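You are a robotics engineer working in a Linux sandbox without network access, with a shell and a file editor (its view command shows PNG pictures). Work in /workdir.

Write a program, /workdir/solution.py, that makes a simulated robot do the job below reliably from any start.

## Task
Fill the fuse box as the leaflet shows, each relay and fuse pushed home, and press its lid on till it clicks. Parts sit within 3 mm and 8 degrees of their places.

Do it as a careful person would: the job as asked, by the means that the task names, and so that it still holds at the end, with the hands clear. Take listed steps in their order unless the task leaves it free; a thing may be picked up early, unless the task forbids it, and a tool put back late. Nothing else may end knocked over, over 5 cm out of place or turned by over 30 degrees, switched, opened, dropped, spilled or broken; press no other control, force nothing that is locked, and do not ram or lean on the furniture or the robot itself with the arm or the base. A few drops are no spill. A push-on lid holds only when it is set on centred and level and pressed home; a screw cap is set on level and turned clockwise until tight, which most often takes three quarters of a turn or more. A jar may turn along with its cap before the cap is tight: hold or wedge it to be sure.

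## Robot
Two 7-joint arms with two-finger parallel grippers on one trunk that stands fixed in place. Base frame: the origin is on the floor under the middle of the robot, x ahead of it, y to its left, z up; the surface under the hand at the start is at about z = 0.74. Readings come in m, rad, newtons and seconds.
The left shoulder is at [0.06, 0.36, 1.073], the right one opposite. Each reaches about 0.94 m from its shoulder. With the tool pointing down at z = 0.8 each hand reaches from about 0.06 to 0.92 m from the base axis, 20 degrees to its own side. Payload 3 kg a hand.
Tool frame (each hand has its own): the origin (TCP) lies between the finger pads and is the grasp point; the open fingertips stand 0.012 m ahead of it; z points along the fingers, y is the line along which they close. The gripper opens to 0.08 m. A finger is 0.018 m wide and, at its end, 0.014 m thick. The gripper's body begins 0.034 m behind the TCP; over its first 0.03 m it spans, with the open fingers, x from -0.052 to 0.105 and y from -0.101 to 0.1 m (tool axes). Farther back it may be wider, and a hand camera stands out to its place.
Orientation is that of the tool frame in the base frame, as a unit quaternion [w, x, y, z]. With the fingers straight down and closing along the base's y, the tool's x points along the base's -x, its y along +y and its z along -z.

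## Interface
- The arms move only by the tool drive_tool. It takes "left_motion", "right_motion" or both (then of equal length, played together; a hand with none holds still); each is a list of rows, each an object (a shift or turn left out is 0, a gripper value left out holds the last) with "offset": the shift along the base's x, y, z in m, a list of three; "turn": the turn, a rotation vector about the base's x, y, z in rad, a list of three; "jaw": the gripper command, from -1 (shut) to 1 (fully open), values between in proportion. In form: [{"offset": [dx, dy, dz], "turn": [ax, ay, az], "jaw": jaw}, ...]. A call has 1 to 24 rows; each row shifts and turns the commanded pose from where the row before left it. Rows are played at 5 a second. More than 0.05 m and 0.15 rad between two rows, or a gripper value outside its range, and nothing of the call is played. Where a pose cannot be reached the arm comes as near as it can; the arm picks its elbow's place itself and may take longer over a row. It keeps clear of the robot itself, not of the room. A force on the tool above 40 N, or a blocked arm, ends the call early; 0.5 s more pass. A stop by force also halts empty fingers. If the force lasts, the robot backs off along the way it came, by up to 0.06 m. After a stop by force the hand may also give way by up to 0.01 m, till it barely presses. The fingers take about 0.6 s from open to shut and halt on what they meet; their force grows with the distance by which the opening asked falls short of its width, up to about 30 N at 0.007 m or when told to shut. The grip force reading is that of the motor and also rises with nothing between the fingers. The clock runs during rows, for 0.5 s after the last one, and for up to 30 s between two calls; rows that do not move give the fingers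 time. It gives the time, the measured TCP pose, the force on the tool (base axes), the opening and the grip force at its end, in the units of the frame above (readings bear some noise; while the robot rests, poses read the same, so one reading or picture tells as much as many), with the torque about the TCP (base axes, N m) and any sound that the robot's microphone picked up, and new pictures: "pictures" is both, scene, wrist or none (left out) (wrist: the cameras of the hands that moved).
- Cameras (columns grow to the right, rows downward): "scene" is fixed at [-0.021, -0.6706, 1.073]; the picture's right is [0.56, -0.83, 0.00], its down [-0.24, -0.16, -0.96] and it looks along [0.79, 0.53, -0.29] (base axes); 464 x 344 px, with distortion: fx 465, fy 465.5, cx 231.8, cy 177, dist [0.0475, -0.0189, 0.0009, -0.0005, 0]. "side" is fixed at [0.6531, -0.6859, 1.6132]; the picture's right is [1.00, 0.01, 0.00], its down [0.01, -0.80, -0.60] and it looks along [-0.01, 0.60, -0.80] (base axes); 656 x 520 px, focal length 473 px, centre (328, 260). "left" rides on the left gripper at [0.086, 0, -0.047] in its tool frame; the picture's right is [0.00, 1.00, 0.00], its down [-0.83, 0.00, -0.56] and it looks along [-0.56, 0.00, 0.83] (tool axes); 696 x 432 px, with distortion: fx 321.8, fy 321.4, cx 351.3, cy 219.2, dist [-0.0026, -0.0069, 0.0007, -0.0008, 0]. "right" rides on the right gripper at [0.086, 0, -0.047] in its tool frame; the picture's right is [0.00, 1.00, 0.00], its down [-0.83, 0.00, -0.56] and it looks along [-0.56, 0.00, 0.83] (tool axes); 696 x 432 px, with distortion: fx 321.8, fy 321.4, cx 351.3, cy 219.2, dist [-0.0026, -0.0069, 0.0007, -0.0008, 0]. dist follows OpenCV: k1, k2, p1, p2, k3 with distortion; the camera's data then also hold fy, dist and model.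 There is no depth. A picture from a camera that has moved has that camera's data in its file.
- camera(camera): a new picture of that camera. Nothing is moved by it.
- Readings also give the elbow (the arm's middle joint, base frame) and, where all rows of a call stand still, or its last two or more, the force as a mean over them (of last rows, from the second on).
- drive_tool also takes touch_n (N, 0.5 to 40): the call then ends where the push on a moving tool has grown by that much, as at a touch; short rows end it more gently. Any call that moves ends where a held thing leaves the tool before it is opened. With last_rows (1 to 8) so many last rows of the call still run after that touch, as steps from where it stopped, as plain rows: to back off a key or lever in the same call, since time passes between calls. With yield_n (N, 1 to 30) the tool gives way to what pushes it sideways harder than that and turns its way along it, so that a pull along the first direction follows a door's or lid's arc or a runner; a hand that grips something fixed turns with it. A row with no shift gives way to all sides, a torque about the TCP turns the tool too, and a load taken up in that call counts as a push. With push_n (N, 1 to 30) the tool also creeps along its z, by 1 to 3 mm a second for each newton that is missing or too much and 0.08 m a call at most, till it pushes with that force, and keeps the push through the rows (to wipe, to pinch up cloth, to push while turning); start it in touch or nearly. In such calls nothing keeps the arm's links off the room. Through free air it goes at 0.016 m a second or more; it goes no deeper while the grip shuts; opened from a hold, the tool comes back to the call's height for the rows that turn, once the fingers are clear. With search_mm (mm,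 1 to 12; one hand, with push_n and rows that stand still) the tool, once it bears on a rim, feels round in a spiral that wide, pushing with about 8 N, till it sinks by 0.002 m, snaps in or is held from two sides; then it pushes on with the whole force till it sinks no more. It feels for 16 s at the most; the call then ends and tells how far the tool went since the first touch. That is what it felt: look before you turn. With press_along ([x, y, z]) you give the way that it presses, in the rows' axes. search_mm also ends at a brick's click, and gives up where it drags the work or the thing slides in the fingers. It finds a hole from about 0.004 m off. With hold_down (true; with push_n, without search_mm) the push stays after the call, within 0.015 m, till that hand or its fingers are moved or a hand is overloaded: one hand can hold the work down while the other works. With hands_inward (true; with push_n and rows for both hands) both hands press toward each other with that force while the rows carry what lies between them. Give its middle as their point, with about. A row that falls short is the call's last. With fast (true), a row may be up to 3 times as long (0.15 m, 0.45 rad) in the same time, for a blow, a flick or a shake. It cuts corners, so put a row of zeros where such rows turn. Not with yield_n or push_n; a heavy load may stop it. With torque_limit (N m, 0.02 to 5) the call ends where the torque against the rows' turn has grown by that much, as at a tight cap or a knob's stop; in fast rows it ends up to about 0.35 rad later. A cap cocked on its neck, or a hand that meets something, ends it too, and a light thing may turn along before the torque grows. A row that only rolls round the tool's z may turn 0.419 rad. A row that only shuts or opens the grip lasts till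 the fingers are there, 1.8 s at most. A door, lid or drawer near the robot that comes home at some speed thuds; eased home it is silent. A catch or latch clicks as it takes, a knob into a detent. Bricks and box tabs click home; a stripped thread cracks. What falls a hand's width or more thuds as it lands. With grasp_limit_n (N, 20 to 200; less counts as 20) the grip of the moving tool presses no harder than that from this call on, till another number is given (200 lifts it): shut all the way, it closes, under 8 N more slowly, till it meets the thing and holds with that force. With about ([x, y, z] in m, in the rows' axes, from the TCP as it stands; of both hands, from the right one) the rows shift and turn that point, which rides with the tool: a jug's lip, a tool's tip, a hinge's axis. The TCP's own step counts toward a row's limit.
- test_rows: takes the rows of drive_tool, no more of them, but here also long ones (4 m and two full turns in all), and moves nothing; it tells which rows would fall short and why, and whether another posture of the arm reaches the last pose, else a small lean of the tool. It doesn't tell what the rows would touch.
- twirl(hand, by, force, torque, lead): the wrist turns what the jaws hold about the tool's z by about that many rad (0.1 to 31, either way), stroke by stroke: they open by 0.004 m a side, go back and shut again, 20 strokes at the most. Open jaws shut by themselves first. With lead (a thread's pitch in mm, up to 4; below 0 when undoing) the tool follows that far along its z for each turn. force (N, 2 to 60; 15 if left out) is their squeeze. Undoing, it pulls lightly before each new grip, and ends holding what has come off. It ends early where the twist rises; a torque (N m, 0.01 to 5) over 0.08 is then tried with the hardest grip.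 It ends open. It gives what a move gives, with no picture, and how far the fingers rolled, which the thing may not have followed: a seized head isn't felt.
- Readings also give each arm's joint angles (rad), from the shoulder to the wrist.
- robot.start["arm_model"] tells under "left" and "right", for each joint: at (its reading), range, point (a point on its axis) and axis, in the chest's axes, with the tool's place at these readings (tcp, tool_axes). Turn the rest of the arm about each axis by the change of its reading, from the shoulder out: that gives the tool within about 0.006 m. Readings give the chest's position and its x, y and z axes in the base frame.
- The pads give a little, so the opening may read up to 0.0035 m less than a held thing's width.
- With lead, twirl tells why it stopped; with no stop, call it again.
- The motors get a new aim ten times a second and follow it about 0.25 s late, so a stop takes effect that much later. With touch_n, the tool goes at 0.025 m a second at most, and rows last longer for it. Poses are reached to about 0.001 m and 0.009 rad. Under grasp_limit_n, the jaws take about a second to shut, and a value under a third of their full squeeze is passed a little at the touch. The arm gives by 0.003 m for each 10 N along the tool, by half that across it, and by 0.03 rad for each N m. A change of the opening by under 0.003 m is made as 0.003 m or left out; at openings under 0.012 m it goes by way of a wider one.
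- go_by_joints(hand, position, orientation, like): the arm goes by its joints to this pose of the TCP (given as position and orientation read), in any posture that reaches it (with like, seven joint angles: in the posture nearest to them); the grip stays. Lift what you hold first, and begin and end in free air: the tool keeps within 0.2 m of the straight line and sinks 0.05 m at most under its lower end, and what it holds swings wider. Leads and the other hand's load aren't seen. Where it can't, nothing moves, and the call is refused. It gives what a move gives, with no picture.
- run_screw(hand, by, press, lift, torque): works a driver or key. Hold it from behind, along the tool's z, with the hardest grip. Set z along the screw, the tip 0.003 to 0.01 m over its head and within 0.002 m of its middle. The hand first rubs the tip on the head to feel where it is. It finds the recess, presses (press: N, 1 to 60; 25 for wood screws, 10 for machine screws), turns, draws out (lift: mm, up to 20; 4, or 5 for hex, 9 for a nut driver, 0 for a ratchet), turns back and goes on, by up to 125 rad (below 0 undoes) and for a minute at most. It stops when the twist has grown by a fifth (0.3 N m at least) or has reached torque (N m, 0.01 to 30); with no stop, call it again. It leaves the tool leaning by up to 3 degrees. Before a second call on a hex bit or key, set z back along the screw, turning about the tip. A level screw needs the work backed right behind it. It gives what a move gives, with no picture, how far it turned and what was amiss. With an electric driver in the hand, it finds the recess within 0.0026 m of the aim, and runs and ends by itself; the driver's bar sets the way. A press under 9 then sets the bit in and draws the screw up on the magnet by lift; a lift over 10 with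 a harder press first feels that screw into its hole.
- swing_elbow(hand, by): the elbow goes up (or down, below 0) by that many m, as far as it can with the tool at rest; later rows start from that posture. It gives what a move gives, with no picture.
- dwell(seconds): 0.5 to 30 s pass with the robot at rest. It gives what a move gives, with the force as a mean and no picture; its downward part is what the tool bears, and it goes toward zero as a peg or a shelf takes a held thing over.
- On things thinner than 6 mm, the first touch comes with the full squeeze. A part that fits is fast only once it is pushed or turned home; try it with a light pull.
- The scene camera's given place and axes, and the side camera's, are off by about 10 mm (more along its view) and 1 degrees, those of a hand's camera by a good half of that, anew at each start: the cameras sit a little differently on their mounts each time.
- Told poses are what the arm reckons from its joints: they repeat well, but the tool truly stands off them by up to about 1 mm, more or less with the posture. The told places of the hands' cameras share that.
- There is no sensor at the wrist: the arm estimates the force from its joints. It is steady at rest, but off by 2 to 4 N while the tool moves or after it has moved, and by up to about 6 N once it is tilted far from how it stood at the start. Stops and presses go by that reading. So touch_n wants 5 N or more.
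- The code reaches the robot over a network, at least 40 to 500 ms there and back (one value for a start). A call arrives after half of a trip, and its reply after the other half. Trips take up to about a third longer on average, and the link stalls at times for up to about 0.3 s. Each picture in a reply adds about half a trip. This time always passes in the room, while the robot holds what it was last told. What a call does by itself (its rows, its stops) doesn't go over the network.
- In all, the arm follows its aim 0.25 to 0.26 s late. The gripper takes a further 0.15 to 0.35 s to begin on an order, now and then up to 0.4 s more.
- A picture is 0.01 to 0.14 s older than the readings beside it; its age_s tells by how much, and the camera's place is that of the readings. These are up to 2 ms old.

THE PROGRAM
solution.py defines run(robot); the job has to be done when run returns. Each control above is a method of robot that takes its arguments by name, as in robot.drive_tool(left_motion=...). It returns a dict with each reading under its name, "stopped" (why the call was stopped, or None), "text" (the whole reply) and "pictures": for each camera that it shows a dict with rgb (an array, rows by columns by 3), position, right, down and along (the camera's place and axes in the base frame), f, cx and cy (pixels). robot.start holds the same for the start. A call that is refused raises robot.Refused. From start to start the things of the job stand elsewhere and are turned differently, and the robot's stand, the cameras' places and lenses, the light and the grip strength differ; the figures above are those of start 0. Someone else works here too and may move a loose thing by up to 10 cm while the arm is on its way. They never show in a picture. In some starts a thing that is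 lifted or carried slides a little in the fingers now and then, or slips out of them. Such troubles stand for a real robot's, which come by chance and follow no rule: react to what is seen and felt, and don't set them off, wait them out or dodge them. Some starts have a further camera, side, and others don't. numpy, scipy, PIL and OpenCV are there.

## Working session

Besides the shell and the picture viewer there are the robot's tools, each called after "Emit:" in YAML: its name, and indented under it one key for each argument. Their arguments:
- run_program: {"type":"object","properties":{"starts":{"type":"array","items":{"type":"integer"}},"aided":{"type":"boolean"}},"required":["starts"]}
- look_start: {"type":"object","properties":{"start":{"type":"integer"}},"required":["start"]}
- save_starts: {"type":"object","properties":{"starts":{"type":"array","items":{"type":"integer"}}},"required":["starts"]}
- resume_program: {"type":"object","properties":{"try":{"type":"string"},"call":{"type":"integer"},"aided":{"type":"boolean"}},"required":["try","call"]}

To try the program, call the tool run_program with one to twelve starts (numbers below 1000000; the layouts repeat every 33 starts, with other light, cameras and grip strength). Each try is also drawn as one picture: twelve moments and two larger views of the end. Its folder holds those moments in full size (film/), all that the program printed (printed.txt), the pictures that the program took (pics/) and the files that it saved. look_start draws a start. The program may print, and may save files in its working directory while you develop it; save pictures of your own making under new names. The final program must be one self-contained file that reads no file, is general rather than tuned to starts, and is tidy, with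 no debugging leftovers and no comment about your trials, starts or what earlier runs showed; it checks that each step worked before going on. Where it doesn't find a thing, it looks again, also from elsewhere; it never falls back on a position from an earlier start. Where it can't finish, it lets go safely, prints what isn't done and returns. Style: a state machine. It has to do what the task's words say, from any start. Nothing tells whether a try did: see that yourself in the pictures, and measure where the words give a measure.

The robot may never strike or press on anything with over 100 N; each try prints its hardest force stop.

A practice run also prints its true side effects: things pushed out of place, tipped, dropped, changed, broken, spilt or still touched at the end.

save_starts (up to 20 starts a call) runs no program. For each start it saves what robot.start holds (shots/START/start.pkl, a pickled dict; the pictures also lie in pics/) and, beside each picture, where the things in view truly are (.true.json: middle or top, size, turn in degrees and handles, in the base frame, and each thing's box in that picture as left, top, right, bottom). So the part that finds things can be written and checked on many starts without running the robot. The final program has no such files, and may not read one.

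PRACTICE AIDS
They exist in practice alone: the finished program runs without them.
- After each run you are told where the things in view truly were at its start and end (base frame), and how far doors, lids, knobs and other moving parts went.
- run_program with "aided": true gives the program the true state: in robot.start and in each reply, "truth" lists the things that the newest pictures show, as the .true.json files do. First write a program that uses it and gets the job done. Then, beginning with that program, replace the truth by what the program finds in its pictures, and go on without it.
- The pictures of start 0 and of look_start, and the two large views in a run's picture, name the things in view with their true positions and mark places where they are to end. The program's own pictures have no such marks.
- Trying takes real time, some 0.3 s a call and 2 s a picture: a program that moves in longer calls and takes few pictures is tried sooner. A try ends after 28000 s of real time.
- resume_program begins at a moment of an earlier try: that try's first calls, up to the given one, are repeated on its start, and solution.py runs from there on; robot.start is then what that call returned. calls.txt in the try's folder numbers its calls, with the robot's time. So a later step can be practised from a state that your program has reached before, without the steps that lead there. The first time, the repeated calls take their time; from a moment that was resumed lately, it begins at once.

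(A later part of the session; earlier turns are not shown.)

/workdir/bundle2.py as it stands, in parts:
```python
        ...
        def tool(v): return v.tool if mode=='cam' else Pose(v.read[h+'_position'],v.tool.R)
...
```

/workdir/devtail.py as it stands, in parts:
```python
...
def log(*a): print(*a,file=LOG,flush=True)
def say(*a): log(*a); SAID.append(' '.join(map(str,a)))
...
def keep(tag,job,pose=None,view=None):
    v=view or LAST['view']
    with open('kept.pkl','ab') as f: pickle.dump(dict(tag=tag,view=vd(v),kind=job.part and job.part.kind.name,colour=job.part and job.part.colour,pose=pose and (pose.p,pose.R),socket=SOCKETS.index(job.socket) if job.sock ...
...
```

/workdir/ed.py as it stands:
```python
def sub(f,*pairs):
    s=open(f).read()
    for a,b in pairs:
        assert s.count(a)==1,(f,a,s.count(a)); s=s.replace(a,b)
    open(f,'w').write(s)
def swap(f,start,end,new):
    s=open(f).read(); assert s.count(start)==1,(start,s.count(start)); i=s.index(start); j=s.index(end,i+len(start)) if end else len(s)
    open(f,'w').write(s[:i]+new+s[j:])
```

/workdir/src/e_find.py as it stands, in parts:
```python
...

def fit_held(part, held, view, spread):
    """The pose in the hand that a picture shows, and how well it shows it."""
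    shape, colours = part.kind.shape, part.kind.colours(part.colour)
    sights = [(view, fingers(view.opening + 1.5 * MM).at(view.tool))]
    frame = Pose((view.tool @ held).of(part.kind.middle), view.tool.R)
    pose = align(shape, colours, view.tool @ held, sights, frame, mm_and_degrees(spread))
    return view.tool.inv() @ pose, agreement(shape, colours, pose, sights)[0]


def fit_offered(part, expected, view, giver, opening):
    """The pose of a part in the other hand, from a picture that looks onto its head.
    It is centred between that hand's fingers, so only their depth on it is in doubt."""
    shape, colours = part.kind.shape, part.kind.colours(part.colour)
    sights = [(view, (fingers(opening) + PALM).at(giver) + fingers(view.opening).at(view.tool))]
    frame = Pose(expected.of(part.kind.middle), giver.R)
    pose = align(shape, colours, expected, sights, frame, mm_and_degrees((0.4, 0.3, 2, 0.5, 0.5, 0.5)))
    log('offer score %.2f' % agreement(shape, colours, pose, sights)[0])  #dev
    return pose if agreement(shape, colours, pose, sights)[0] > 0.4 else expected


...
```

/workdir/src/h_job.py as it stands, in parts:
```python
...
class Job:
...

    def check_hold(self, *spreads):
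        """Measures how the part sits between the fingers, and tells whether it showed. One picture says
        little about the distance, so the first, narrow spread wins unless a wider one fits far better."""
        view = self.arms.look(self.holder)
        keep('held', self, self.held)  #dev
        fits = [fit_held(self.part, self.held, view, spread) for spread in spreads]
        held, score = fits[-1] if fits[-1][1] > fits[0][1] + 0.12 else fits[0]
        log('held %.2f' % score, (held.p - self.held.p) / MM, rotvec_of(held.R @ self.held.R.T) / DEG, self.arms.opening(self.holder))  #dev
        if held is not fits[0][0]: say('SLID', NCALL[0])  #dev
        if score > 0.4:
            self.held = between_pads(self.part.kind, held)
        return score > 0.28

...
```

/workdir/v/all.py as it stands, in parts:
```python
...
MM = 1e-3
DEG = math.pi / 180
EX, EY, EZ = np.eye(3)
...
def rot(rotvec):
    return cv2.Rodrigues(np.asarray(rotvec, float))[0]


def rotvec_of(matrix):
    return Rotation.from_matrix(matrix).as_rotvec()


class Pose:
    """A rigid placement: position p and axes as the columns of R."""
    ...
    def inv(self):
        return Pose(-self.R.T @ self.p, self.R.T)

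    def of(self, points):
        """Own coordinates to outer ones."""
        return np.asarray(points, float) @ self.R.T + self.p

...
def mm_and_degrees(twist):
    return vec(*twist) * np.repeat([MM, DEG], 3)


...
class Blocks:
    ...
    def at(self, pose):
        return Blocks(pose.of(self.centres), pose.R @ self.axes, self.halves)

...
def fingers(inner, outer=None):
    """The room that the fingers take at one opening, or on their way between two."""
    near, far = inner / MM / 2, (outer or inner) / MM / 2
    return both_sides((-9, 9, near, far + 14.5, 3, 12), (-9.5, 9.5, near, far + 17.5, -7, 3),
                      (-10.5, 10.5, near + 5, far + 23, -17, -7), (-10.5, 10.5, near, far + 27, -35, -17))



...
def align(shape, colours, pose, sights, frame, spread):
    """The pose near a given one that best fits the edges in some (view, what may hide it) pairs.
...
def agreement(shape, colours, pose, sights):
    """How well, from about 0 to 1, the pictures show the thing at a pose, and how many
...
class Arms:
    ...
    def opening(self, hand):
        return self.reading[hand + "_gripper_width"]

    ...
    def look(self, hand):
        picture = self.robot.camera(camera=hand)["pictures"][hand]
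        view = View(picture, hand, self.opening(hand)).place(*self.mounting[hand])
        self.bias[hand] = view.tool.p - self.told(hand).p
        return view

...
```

View /workdir/v/a.png

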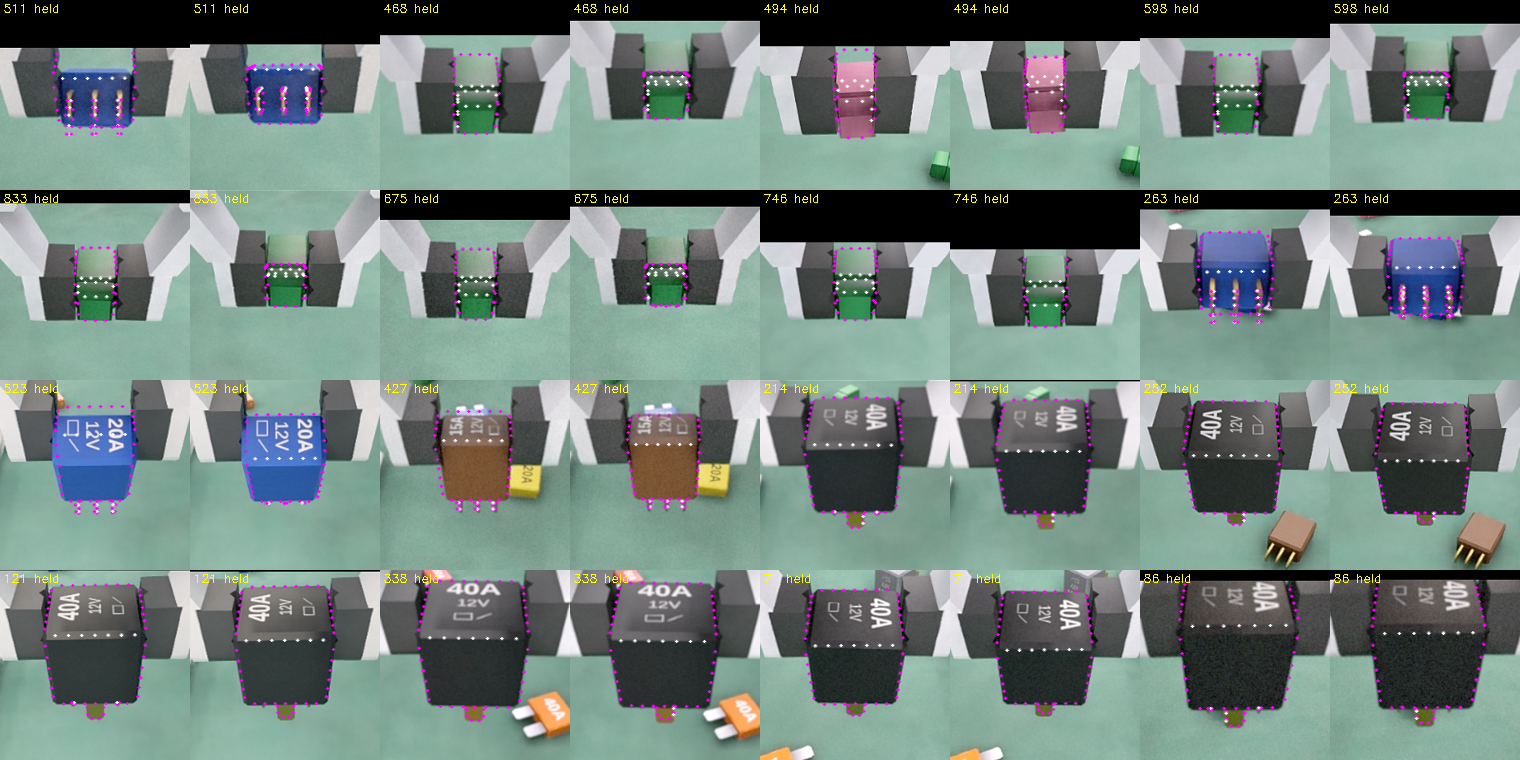

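```bash
cd /workdir && export OMP_NUM_THREADS=1 OPENBLAS_NUM_THREADS=1 && python - <<'E'
from ed import *
swap('src/e_find.py','def fit_held(','def fit_offered(','''def fit_held(part, held, view, spreads):
    """The pose in the hand that a picture shows, and how well it shows it. One picture says little about the
    distance, so the first, narrow spread wins unless a wider one, or a swing between the pads, fits far better."""
    shape, colours = part.kind.shape, part.kind.colours(part.colour)
    sights, fits = [(view, fingers(view.opening + 1.5 * MM).at(view.tool))], []
    guesses = [(0.12 * rank, 0, spread) for rank, spread in enumerate(spreads)]
    for handicap, swing, spread in guesses + [(0.22, swing, (3, 0.4, 3, 0, 8, 0)) for swing in (-40, -20, 20, 40)]:
        pose = view.tool @ Pose(R=rot(EY * swing * DEG)) @ held
        pose = align(shape, colours, pose, sights, Pose(pose.of(part.kind.middle), view.tool.R), mm_and_degrees(spread))
        fits.append((handicap, view.tool.inv() @ pose, agreement(shape, colours, pose, sights)[0]))
    if max(fits, key=lambda fit: fit[2] - fit[0])[0]: say('SLID', NCALL[0], max(fits, key=lambda fit: fit[2] - fit[0])[0])  #dev
    return max(fits, key=lambda fit: fit[2] - fit[0])[1:]


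''')
swap('src/h_job.py','    def check_hold(','        if score > 0.4:','''    def check_hold(self, *spreads):
        """Measures how the part sits between the fingers, and tells whether it showed."""
        held, score = fit_held(self.part, self.held, self.arms.look(self.holder), spreads)
        keep('held', self, self.held)  #dev
        log('held %.2f' % score, (held.p - self.held.p) / MM, rotvec_of(held.R @ self.held.R.T) / DEG, self.arms.opening(self.holder))  #dev
''')
E
n=$(grep -n "^IN green cartridge" runs/023_start111/log.txt | head -1 | cut -d: -f1); sed -n "$((n-36)),$((n+40))p" runs/023_start111/log.txt | cut -c1-135
```

```text
descend [0.498 0.000 -0.253] None
      #662 r 1 t1272 [442.9 -403.6 754.3] F [-0.600 1.7 0.300] w13.1 q [-0.2, 0.4, 0.0, 2.7, -0.2, 0.1, 1.0]  
      #663 r 4 t1273 [442.3 -404.0 814.8] F [1.5 1.400 -1.000] w13.1 q [-0.3, 0.1, 0.1, 2.8, -0.1, 0.2, 0.9]  
== HAND_OVER 1272.9 green cartridge fuse (socket at 0, -21 mm)
      #664 r 20 t1278 [399.2 0.476 820.4] F [1.8 1.8 1.100] w13.1 q [0.1, 0.4, 0.7, 2.4, -0.6, 0.5, -0.3]  
held 0.85 [-1.037 0.099 0.825] [0.000 -0.035 -0.000] 0.0131
      #666 r 7 t1280 [459.2 -49.7 850.6] F [1.6 0.200 -0.900] w13.1 q [-0.8, 0.9, 1.1, 2.5, -0.6, -0.0, -0.9]  
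      #667 l 14 t1284 [509.7 16.6 903.4] F [1.7 0.200 -0.300] w20.1 q [0.5, 0.3, 0.1, 2.3, 1.4, 0.6, -0.7]  
offer score 0.88
offered [1.407 -0.093 0.196] [0.158 -0.116 -0.040]
      #669 l 6 t1286 [458.9 -10.3 872.4] F [1.200 -0.500 0.500] w20.1 q [0.6, 0.3, 0.1, 2.3, 1.6, 0.6, -0.8]  
      #670 l 1 t1286 [459.8 -12.7 874.0] F [1.7 -0.200 -0.300] w20.1 q [0.6, 0.3, 0.1, 2.3, 1.6, 0.6, -0.8]  
      #671 l 1 t1287 [459.4 -11.5 873.7] F [1.5 -0.500 -0.400] w20.1 q [0.6, 0.3, 0.1, 2.3, 1.6, 0.6, -0.8]  
      #672 l 7 t1289 [459.6 -24.7 861.4] F [1.9 -0.300 0.800] w20.1 q [0.6, 0.3, 0.1, 2.3, 1.6, 0.5, -0.8]  
take [-0.324 -0.480 -0.164] False
      #673 l 1 t1291 [459.6 -24.6 861.3] F [1.9 0.200 0.900] w11.1 q [0.6, 0.3, 0.1, 2.3, 1.6, 0.6, -0.8]  
      #674 r 1 t1292 [459.2 -49.4 850.5] F [0.900 2.3 -0.500] w25.1 q [-0.8, 0.9, 1.1, 2.5, -0.6, -0.0, -1.0]  
      #675 l 1 t1293 [459.4 8.2 891.1] F [1.8 -1.000 0.100] w11.1 q [0.5, 0.2, 0.1, 2.4, 1.5, 0.6, -0.7]  
      #676 r 3 t1294 [458.7 -168.7 901.0] F [1.8 1.000 0.0] w25.1 q [-1.4, 1.0, 1.4, 2.7, -0.6, 0.3, -1.1]  
== INSERT 1294.0 green cartridge fuse (socket at 0, -21 mm)
      #677 r 12 t1297 [368.8 -598.4 979.8] F [-0.300 3.0 -0.800] w25.1 q [-2.7, 0.8, 2.0, 2.6, -0.8, 1.1, -0.4]  
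unwind right [-0.449, -0.344, -0.216, 2.688, -0.098, 0.792, -0.932] [0.080 0.101 -0.567] None
      #678 l 14 t1306 [415.0 29.9 850.3] F [1.8 -2.0 0.400] w11.1 q [0.8, 0.2, -0.0, 2.4, 0.0, 0.5, -0.8]  
held 0.68 [0.232 0.014 0.454] [-0.000 0.045 -0.000] 0.0111
      #680 l 7 t1308 [584.9 -121.1 867.8] F [0.900 -1.5 -0.400] w11.1 q [0.8, 0.7, -0.0, 1.5, 0.0, 0.9, -0.8]  
      #681 l 4 t1309 [584.7 -121.3 824.5] F [1.200 -0.700 0.800] w11.1 q [0.8, 0.8, -0.0, 1.5, 0.0, 0.8, -0.8]  
      #682 l 5 t1311 [584.8 -121.3 817.2] F [1.200 -0.400 -0.200] w0.0 q [0.8, 0.8, -0.0, 1.5, 0.0, 0.8, -0.8] stopped in row 4 (left h
      #683 l 2 t1312 [584.8 -121.5 816.7] F [0.400 0.200 3.3] w0.0 q [0.8, 0.8, -0.0, 1.5, 0.0, 0.8, -0.8]  
      #684 l 2 t1313 [584.9 -121.5 816.6] F [-1.6 2.2 7.3] w0.0 q [0.8, 0.8, -0.0, 1.5, 0.0, 0.8, -0.8]  
      #685 l 2 t1314 [584.9 -121.5 816.6] F [-3.2 3.8 11.0] w0.0 q [0.8, 0.8, -0.0, 1.5, 0.0, 0.8, -0.8]  
      #686 l 2 t1315 [585.0 -121.5 816.6] F [-5.4 5.9 16.5] w0.0 q [0.8, 0.8, -0.0, 1.5, 0.0, 0.8, -0.9]  
      #687 l 2 t1316 [585.0 -121.5 816.6] F [-6.9 7.2 20.1] w0.0 q [0.8, 0.8, -0.0, 1.5, 0.0, 0.8, -0.9]  
      #688 l 2 t1317 [585.6 -122.0 816.4] F [-3.8 4.5 22.3] w0.0 q [0.8, 0.8, -0.0, 1.5, 0.0, 0.8, -0.9]  
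      #689 l 2 t1318 [586.4 -123.2 816.4] F [-4.2 2.3 26.9] w0.0 q [0.8, 0.8, -0.0, 1.5, 0.0, 0.8, -0.9]  
      #690 l 2 t1319 [586.5 -123.2 816.3] F [-5.8 3.9 30.7] w0.0 q [0.7, 0.8, -0.0, 1.5, 0.0, 0.8, -0.9]  
      #691 l 1 t1320 [586.6 -123.3 816.9] F [1.300 -1.100 0.700] w0.0 q [0.7, 0.8, -0.0, 1.5, 0.0, 0.8, -0.9]  
IN green cartridge fuse (socket at 0, -21 mm) left False [0.434 0.072 12.0] [2.3 -1.9 4.4] [1.300 -1.100 0.700] 10.7
      #692 l 1 t1321 [586.4 -123.1 817.1] F [1.300 -1.100 0.600] w16.0 q [0.7, 0.8, -0.0, 1.5, 0.0, 0.8, -0.9]  
      #693 l 2 t1322 [586.2 -123.2 876.4] F [0.900 -0.800 -0.800] w16.0 q [0.7, 0.7, -0.0, 1.5, 0.0, 0.9, -0.8]  
== PRESS_PART 1322.2 green cartridge fuse (socket at 0, -21 mm)
      #694 l 1 t1324 [583.9 -121.0 867.4] F [1.200 -1.200 0.600] w0.0 q [0.7, 0.7, -0.0, 1.5, 0.0, 0.9, -0.8]  
      #695 l 2 t1325 [583.8 -121.0 849.6] F [0.800 -1.300 0.900] w0.0 q [0.7, 0.8, -0.0, 1.5, 0.0, 0.9, -0.8]  
      #696 l 1 t1326 [585.1 -120.3 847.5] F [1.200 -1.100 1.200] w0.0 q [0.7, 0.8, -0.0, 1.5, 0.0, 0.9, -0.8]  
      #697 l 1 t1326 [583.9 -120.9 848.7] F [1.000 -0.400 0.200] w0.0 q [0.7, 0.8, -0.0, 1.5, 0.0, 0.9, -0.8]  
      #698 l 11 t1329 [584.1 -120.9 817.0] F [1.7 -1.6 0.200] w0.0 q [0.7, 0.8, 0.0, 1.5, 0.0, 0.8, -0.8]  
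descend [-0.168 -0.063 -4.3] None
      #699 l 2 t1330 [584.2 -121.1 816.5] F [0.300 -1.100 4.3] w0.0 q [0.7, 0.8, 0.0, 1.5, 0.0, 0.8, -0.8]  
      #700 l 2 t1332 [584.4 -121.3 816.5] F [0.900 -1.8 7.1] w0.0 q [0.7, 0.8, 0.0, 1.5, 0.0, 0.8, -0.8]  
      #701 l 2 t1332 [584.4 -121.3 816.5] F [-1.5 0.500 12.5] w0.0 q [0.7, 0.8, 0.0, 1.5, 0.0, 0.8, -0.8]  
      #702 l 2 t1334 [584.7 -121.7 816.5] F [-2.3 1.400 16.0] w0.0 q [0.7, 0.8, 0.0, 1.5, 0.0, 0.8, -0.8]  
      #703 l 2 t1335 [585.0 -122.0 816.4] F [-3.6 2.5 19.8] w0.0 q [0.7, 0.8, 0.0, 1.5, 0.0, 0.8, -0.8]  
      #704 l 2 t1336 [585.0 -122.0 816.4] F [-4.7 3.1 24.4] w0.0 q [0.7, 0.8, 0.0, 1.5, 0.0, 0.8, -0.8]  
      #705 l 2 t1337 [585.0 -122.0 816.3] F [-6.3 4.7 28.3] w0.0 q [0.7, 0.8, 0.0, 1.5, 0.0, 0.8, -0.8]  
      #706 l 2 t1338 [585.1 -122.0 816.3] F [-7.9 6.4 32.2] w0.0 q [0.7, 0.8, 0.0, 1.5, 0.0, 0.8, -0.8]  
      #707 l 1 t1339 [585.0 -122.1 816.7] F [0.500 -2.1 0.700] w0.0 q [0.7, 0.8, 0.0, 1.5, 0.0, 0.8, -0.8]  
      #708 l 2 t1340 [584.8 -121.9 877.8] F [0.800 -0.600 1.000] w0.0 q [0.8, 0.7, -0.0, 1.5, 0.0, 0.9, -0.8]  
PRESS False -4.6
== SEARCH 1339.7 green cartridge fuse (socket at 0, -21 mm)
      #709 l 17 t1344 [369.6 599.9 981.5] F [0.900 -0.300 0.300] w0.0 q [-0.0, -0.4, -0.6, 2.7, -0.3, 0.8, -0.8]  
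      #710 r 12 t1348 [586.1 -120.4 955.3] F [-1.300 1.000 -0.300] w80.0 q [0.1, 0.4, 0.4, 1.9, -0.0, 1.2, 0.4]  
      #712 r 10 t1350 [578.1 -135.8 954.6] F [-0.900 2.1 -1.400] w80.0 q [-0.0, 0.3, 0.5, 2.0, -0.3, 1.0, -0.6]  
      #714 r 16 t1354 [560.9 -97.6 951.9] F [0.500 0.100 0.400] w80.0 q [0.2, 0.2, 0.3, 2.1, 0.0, 0.8, 1.2]  
FOUND 715 False [('green', 'car', 0.86, [482, -181, 749], [-0.1, 1.0, -0.1])]
== CHOOSE 1354.5 green cartridge fuse (socket at 0, -21 mm)
== APPROACH 1354.5 green cartridge fuse (socket at 0, -21 mm)
      #716 r 12 t1362 [370.2 -601.5 980.3] F [0.500 2.5 0.500] w80.0 q [-0.3, -0.4, -0.4, 2.7, -0.2, 0.8, -0.9]  
      #717 l 18 t1366 [481.0 -180.6 829.9] F [1.5 -0.600 -0.600] w0.0 q [0.8, 0.7, 0.1, 1.6, -0.1, 0.8, 1.0]  
seen 0.85 [-2.7 -2.2 0.943] [0.464 -6.1 -2.0] [0.479 -0.183 0.750]
      #719 l 18 t1371 [369.0 601.3 982.0] F [1.5 -0.900 -0.100] w0.0 q [-0.0, -0.4, -0.6, 2.7, -0.3, 0.8, -0.8]  
      #720 r 24 t1377 [471.2 -199.7 829.5] F [0.700 0.900 0.400] w34.7 q [0.2, 0.2, 0.0, 2.7, -0.8, -0.1, -2.4]  
      #721 r 1 t1378 [475.2 -182.9 822.3] F [0.500 -0.500 1.5] w34.7 q [0.1, 0.3, 0.1, 2.6, -0.8, -0.1, -2.5]  
seen 0.83 [4.7 1.7 0.643] [-4.0 6.2 1.9] [0.484 -0.182 0.751]
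== DRAG 1377.7 green cartridge fuse (socket at 0, -21 mm)
      #723 r 24 t1385 [375.4 -584.6 974.5] F [1.5 2.1 -2.0] w34.7 q [-0.3, -0.4, -0.4, 2.7, -0.2, 0.8, -0.9]  
      #724 r 1 t1386 [370.8 -600.8 979.7] F [-0.400 1.5 -0.700] w34.7 q [-0.3, -0.4, -0.4, 2.7, -0.2, 0.8, -0.9]  
      #725 l 18 t1390 [482.9 -180.6 817.1] F [1.400 -0.300 0.100] w0.0 q [0.8, 0.8, 0.1, 1.6, -0.1, 0.8, 1.0]  
      #726 l 2 t1392 [483.9 -180.6 799.1] F [2.1 -2.5 0.600] w0.0 q [0.8, 0.8, 0.1, 1.6, -0.1, 0.7, 1.0]  
```

```bash
cd /workdir && grep -h "^IN .* False " runs/01[5-9]*/log.txt runs/02*/log.txt | wc -l; grep -h "^IN .* True " runs/01[5-9]*/log.txt runs/02*/log.txt | wc -l; for f in runs/01[5-9]*/log.txt runs/02*/log.txt; do grep -E "^IN .* False |^PRESS|^MISS" $f | sed -E "s/\(socket.*mm\)//; s/^IN //" | cut -c1-110 | tr '\n' '|' | sed -E "s/\|([a-z])/\n\1/g" | sed "s#^#${f:5:12} #"; [ -n "$(grep -E '^IN .* False |^PRESS|^MISS' $f)" ] && echo; done
```

```text
12
1188
015_start28/ brown narrow relay  right False [0.672 0.390 16.7] [-0.028 -5.0 9.3] [-0.200 0.500 3.5] 6.0|MISS 276 brown nar 9.3
015_start28/ brown narrow relay  right False [0.459 -0.519 16.2] [0.659 -4.5 8.7] [1.9 2.8 -0.100] 6.0|
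015_start5/l brown narrow relay  right False [-0.143 -0.521 16.7] [1.157 3.8 3.6] [1.300 0.300 1.100] 7.2|PRESS True 1.3|
015_start6/l yellow cartridge fuse  left False [0.104 -0.344 11.8] [1.004 -1.6 9.1] [0.200 -0.200 0.300] 8.4|MISS 593 yellow car 9.1
015_start6/l yellow cartridge fuse  left False [0.169 0.132 11.7] [-1.6 2.1 9.3] [-1.000 -0.600 0.900] 6.2|MISS 605 yellow car 9.3
015_start6/l yellow cartridge fuse  right False [0.023 0.344 12.4] [-3.8 1.444 0.606] [-3.3 -3.5 8.0] 17.6|PRESS False 7.0|
017_start20/ red maxi fuse  left False [0.198 0.074 16.0] [0.698 0.174 11.8] [0.700 -0.600 0.100] 10.7|MISS 771 red max 11.8|
017_start23/ brown narrow relay  right False [0.098 -0.183 16.0] [1.8 2.3 1.075] [-2.7 -1.200 3.5] 13.0|PRESS True 1.8|
019_start13/ green cartridge fuse  left False [0.721 -0.330 14.1] [2.4 4.3 4.7] [1.5 -0.400 5.7] 25.9|PRESS False 8.4|
023_start108 brown narrow relay  right False [-0.102 -0.238 16.8] [1.7 2.4 3.7] [-0.300 -0.400 2.6] 16.2|PRESS True 1.6|
023_start111 blue narrow relay  left False [-0.126 -0.236 15.6] [1.6 4.1 0.484] [0.400 -3.3 3.3] 22.5|PRESS False -7.4
023_start111 green cartridge fuse  left False [0.434 0.072 12.0] [2.3 -1.9 4.4] [1.300 -1.100 0.700] 10.7|PRESS False -4.6|
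```

```bash
cd /workdir && grep "#682 " runs/023_start111/log.txt | cut -c100-400; grep -h "stopped in" runs/01[5-9]*/log.txt runs/02*/log.txt | sed -E 's/.*hand\): //; s/[0-9.]+/N/g' | cut -c1-150 | sort | uniq -c | sort -rn | head -20; for r in 015_start28 015_start5 015_start6 017_start23 019_start13 023_start108; do grep -B14 "^IN .* False" runs/$r/log.txt | grep -E "sank|held|left the|felt|slid|spiral|gave" | cut -c1-260 | sed -E 's/q \[.*\] stopped//' ; done
```

```text
 0.8, -0.8] stopped in row 4 (left hand): the held thing left the tool; the commanded pose is now the measured one 
   1178 it sank and bears again, or is held from two sides; the commanded pose is now the measured one snap
    547 the force on the tool changed by as much as was asked; the commanded pose now lies on the row's line, as far along as the tool got 
    536 the force on the tool changed by as much as was asked; the commanded pose now lies on the row's line, as far along as the tool got
     75 the held thing left the tool; the commanded pose is now the measured one 
     32 the force on the tool passed its limit at N N (the readings are from after the stop); the commanded pose is now the measured one 
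     30 the held thing left the tool; the commanded pose is now the measured one thud
      9 the force on the tool passed its limit at N N (the readings are from after the stop); the commanded pose is now the measured one snap
      8 it sank and bears again, or is held from two sides; the commanded pose is now the measured one 
      2 the held thing left the tool; the commanded pose is now the measured one thud, thud
      1 the force on the tool changed by as much as was asked; the commanded pose now lies on the row's line, as far along as the tool got snap
held 0.53 [-0.232 -0.446 -0.450] [0.000 0.157 0.000] 0.0222
      #271 r 5 t522 [635.2 60.8 825.4] F [-0.200 0.500 3.5] w22.2  in row 5 (right hand): it sank and bears again, or is held from two sides; the commanded pose is now the measured one 
held 0.53 [-0.371 -0.458 -0.120] [-0.000 0.001 0.000] 0.0222
      #284 r 5 t540 [635.8 60.9 824.7] F [1.9 2.8 -0.100] w22.2  in row 5 (right hand): it sank and bears again, or is held from two sides; the commanded pose is now the measured one 
held 0.78 [0.125 0.076 5.0] [-0.000 0.424 -0.000] 0.0221
      #315 r 5 t600 [585.8 19.4 823.6] F [1.300 0.300 1.100] w22.1  in row 5 (right hand): it sank and bears again, or is held from two sides; the commanded pose is now the measured one 
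held 0.46 [0.052 -0.609 2.0] [0.000 -0.070 -0.000] 0.0129
      #588 l 5 t1041 [586.0 -46.8 822.8] F [0.200 -0.200 0.300] w12.9  in row 5 (left hand): it sank and bears again, or is held from two sides; the commanded pose is now the measured one 
held 0.42 [0.110 -0.449 -0.091] [-0.000 0.005 0.000] 0.0129
      #600 l 5 t1057 [583.4 -43.2 822.9] F [-1.000 -0.600 0.900] w12.9  in row 5 (left hand): it sank and bears again, or is held from two sides; the commanded pose is now the measured one 
held 0.50 [0.388 0.002 -0.074] [-0.000 -0.106 -0.000] 0.0129
      #273 r 5 t495 [586.3 115.8 823.6] F [-3.0 -1.200 4.0] w22.1  in row 5 (right hand): it sank and bears again, or is held from two sides; the commanded pose is now the measured one 
held 0.63 [-0.595 -0.272 1.485] [-0.000 -0.114 -0.000] 0.0222
      #324 r 5 t675 [636.7 17.6 822.4] F [-0.400 -0.900 4.6] w22.1  in row 5 (right hand): it sank and bears again, or is held from two sides; the commanded pose is now the measured one 
```

```bash
cd /workdir && python - <<'E'
import glob,re
for f in sorted(glob.glob('runs/01[5-9]*/log.txt')+glob.glob('runs/02*/log.txt')):
    L=open(f).read().split('\n'); st=''
    for i,l in enumerate(L):
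        if l.startswith('== '): st=l.split()[1]
        if 'left the tool' in l and not L[i+1].startswith(('INT','SAB')) :
            print(f[5:-8],st,re.sub(r' q \[.*?\]','',l.strip())[:120],'|',re.sub(r' q \[.*?\]','',L[i+1].strip())[:80])
E
```

```text
015_start0 HAND_OVER INT HAND_OVER 138 the held thing left the tool; | == RECOVER 315.4 grey square relay (socket at 44, 27 mm)
015_start0 HAND_OVER INT HAND_OVER 203 the held thing left the tool; | == RECOVER 463.7 black square relay (socket at 44, -27 mm)
015_start2 PICK INT PICK 87 the held thing left the tool; | == RECOVER 170.6 grey square relay (socket at 44, 27 mm)
015_start2 PICK #694 r 1 t1220 [561.7 -408.6 762.2] F [-0.900 0.700 0.500] w0.0 stopped in row 1 (right hand): the held thing left the t | #695 r 4 t1222 [561.7 -408.8 821.8] F [-0.500 1.200 0.500] w0.0
015_start2 TAKE_LID INT TAKE_LID 807 the held thing left the tool; | == RECOVER 1411.2 orange maxi fuse (socket at -44, -90 mm)
015_start28 HAND_OVER INT HAND_OVER 412 the held thing left the tool; | == RECOVER 749.7 yellow cartridge fuse (socket at 0, -46 mm)
015_start28 HAND_OVER INT HAND_OVER 518 the held thing left the tool; | == RECOVER 943.6 green cartridge fuse (socket at 0, -96 mm)
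015_start28 INSERT INT INSERT 725 the held thing left the tool; | == RECOVER 1317.1 blue maxi fuse (socket at -44, -18 mm)
015_start4 INSERT INT INSERT 434 the held thing left the tool; | == RECOVER 775.5 green cartridge fuse (socket at 0, -21 mm)
015_start5 HAND_OVER INT HAND_OVER 434 the held thing left the tool; | == RECOVER 787.6 green cartridge fuse (socket at 0, -21 mm)
015_start6 PICK INT PICK 265 the held thing left the tool; | == RECOVER 520.9 grey square relay (socket at 44, -81 mm)
015_start9 PICK INT PICK 159 the held thing left the tool; | == RECOVER 322.8 black square relay (socket at 44, -27 mm)
015_start9 HAND_OVER INT HAND_OVER 475 the held thing left the tool; | == RECOVER 952.1 pink cartridge fuse (socket at 0, -71 mm)
016_start0 PICK INT PICK 739 the held thing left the tool; | == RECOVER 1544.0 green maxi fuse (socket at -44, -54 mm)
016_start13 PICK INT PICK 140 the held thing left the tool; | == RECOVER 260.7 black square relay (socket at 44, -27 mm)
016_start13 HAND_OVER INT HAND_OVER 291 the held thing left the tool; | == RECOVER 527.5 brown narrow relay (socket at 0, 66 mm)
016_start13 INSERT INT INSERT 550 the held thing left the tool; | == RECOVER 994.1 yellow cartridge fuse (socket at 0, -46 mm)
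016_start13 PICK INT PICK 617 the held thing left the tool; | == RECOVER 1113.2 pink cartridge fuse (socket at 0, -71 mm)
016_start13 INSERT INT INSERT 716 the held thing left the tool; | == RECOVER 1287.7 green cartridge fuse (socket at 0, -96 mm)
016_start18 PICK INT PICK 141 the held thing left the tool; | == RECOVER 306.4 black square relay (socket at 44, -27 mm)
016_start18 PICK INT PICK 159 the held thing left the tool; | == RECOVER 339.0 black square relay (socket at 44, -27 mm)
016_start18 PICK INT PICK 175 the held thing left the tool; | == RECOVER 367.9 black square relay (socket at 44, -27 mm)
016_start18 PICK INT PICK 212 the held thing left the tool; | == RECOVER 434.4 black square relay (socket at 44, -27 mm)
016_start18 HAND_OVER INT HAND_OVER 686 the held thing left the tool; | == RECOVER 1384.6 red maxi fuse (socket at -44, 90 mm)
016_start18 INSERT INT INSERT 797 the held thing left the tool; | == RECOVER 1610.9 green maxi fuse (socket at -44, 18 mm)
016_start18 HAND_OVER INT HAND_OVER 845 the held thing left the tool; | == RECOVER 1706.9 blue maxi fuse (socket at -44, -18 mm)
016_start18 HAND_OVER INT HAND_OVER 948 the held thing left the tool; | == RECOVER 1896.2 orange maxi fuse (socket at -44, -90 mm)
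016_start4 HAND_OVER INT HAND_OVER 107 the held thing left the tool; | == RECOVER 205.1 black square relay (socket at 44, 81 mm)
016_start4 INSERT INT INSERT 648 the held thing left the tool; | == RECOVER 1196.4 pink cartridge fuse (socket at 0, -71 mm)
016_start4 HAND_OVER INT HAND_OVER 711 the held thing left the tool; | == RECOVER 1309.5 green cartridge fuse (socket at 0, -96 mm)
016_start6 PICK INT PICK 146 the held thing left the tool; | == RECOVER 279.9 grey square relay (socket at 44, 27 mm)
016_start6 PUT_DOWN INT PUT_DOWN 688 the held thing left the tool; | == RECOVER 1241.6 green cartridge fuse (socket at 0, -96 mm)
016_start6 INSERT INT INSERT 968 the held thing left the tool; | == RECOVER 1708.1 orange maxi fuse (socket at -44, -90 mm)
016_start6 INSERT INT INSERT 1001 the held thing left the tool; | == RECOVER 1759.1 orange maxi fuse (socket at -44, -90 mm)
016_start7 PUT_DOWN INT PUT_DOWN 627 the held thing left the tool; | == RECOVER 1265.4 red maxi fuse (socket at -44, 90 mm)
016_start7 PICK INT PICK 645 the held thing left the tool; | == RECOVER 1306.7 red maxi fuse (socket at -44, 90 mm)
016_start7 INSERT INT INSERT 729 the held thing left the tool; | == RECOVER 1461.5 yellow maxi fuse (socket at -44, 54 mm)
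016_start7 PICK INT PICK 765 the held thing left the tool; | == RECOVER 1531.1 yellow maxi fuse (socket at -44, 54 mm)
016_start8 PUT_DOWN INT PUT_DOWN 106 the held thing left the tool; | == RECOVER 221.6 grey square relay (socket at 44, 27 mm)
016_start8 PUT_DOWN INT PUT_DOWN 357 the held thing left the tool; | == RECOVER 710.3 blue narrow relay (socket at 0, 37 mm)
017_start21 INSERT unwind right [-0.675, -0.222, 0.094, 2.578, -0.202, 0.92, -0.927] [10.5 -2.5 -8.2] stopped (left hand): the held thing l | WOUND 403
022_start33 HAND_OVER #179 l 17 t363 [437.4 200.7 818.6] F [0.200 -0.700 -0.700] w0.0 stopped in row 7 (left hand): the held thing left the to | #180 l 3 t364 [437.4 200.7 818.6] F [0.300 -0.400 -0.800] w0.0
023_start111 INSERT #682 l 5 t1311 [584.8 -121.3 817.2] F [1.200 -0.400 -0.200] w0.0 stopped in row 4 (left hand): the held thing left the t | #683 l 2 t1312 [584.8 -121.5 816.7] F [0.400 0.200 3.3] w0.0
```

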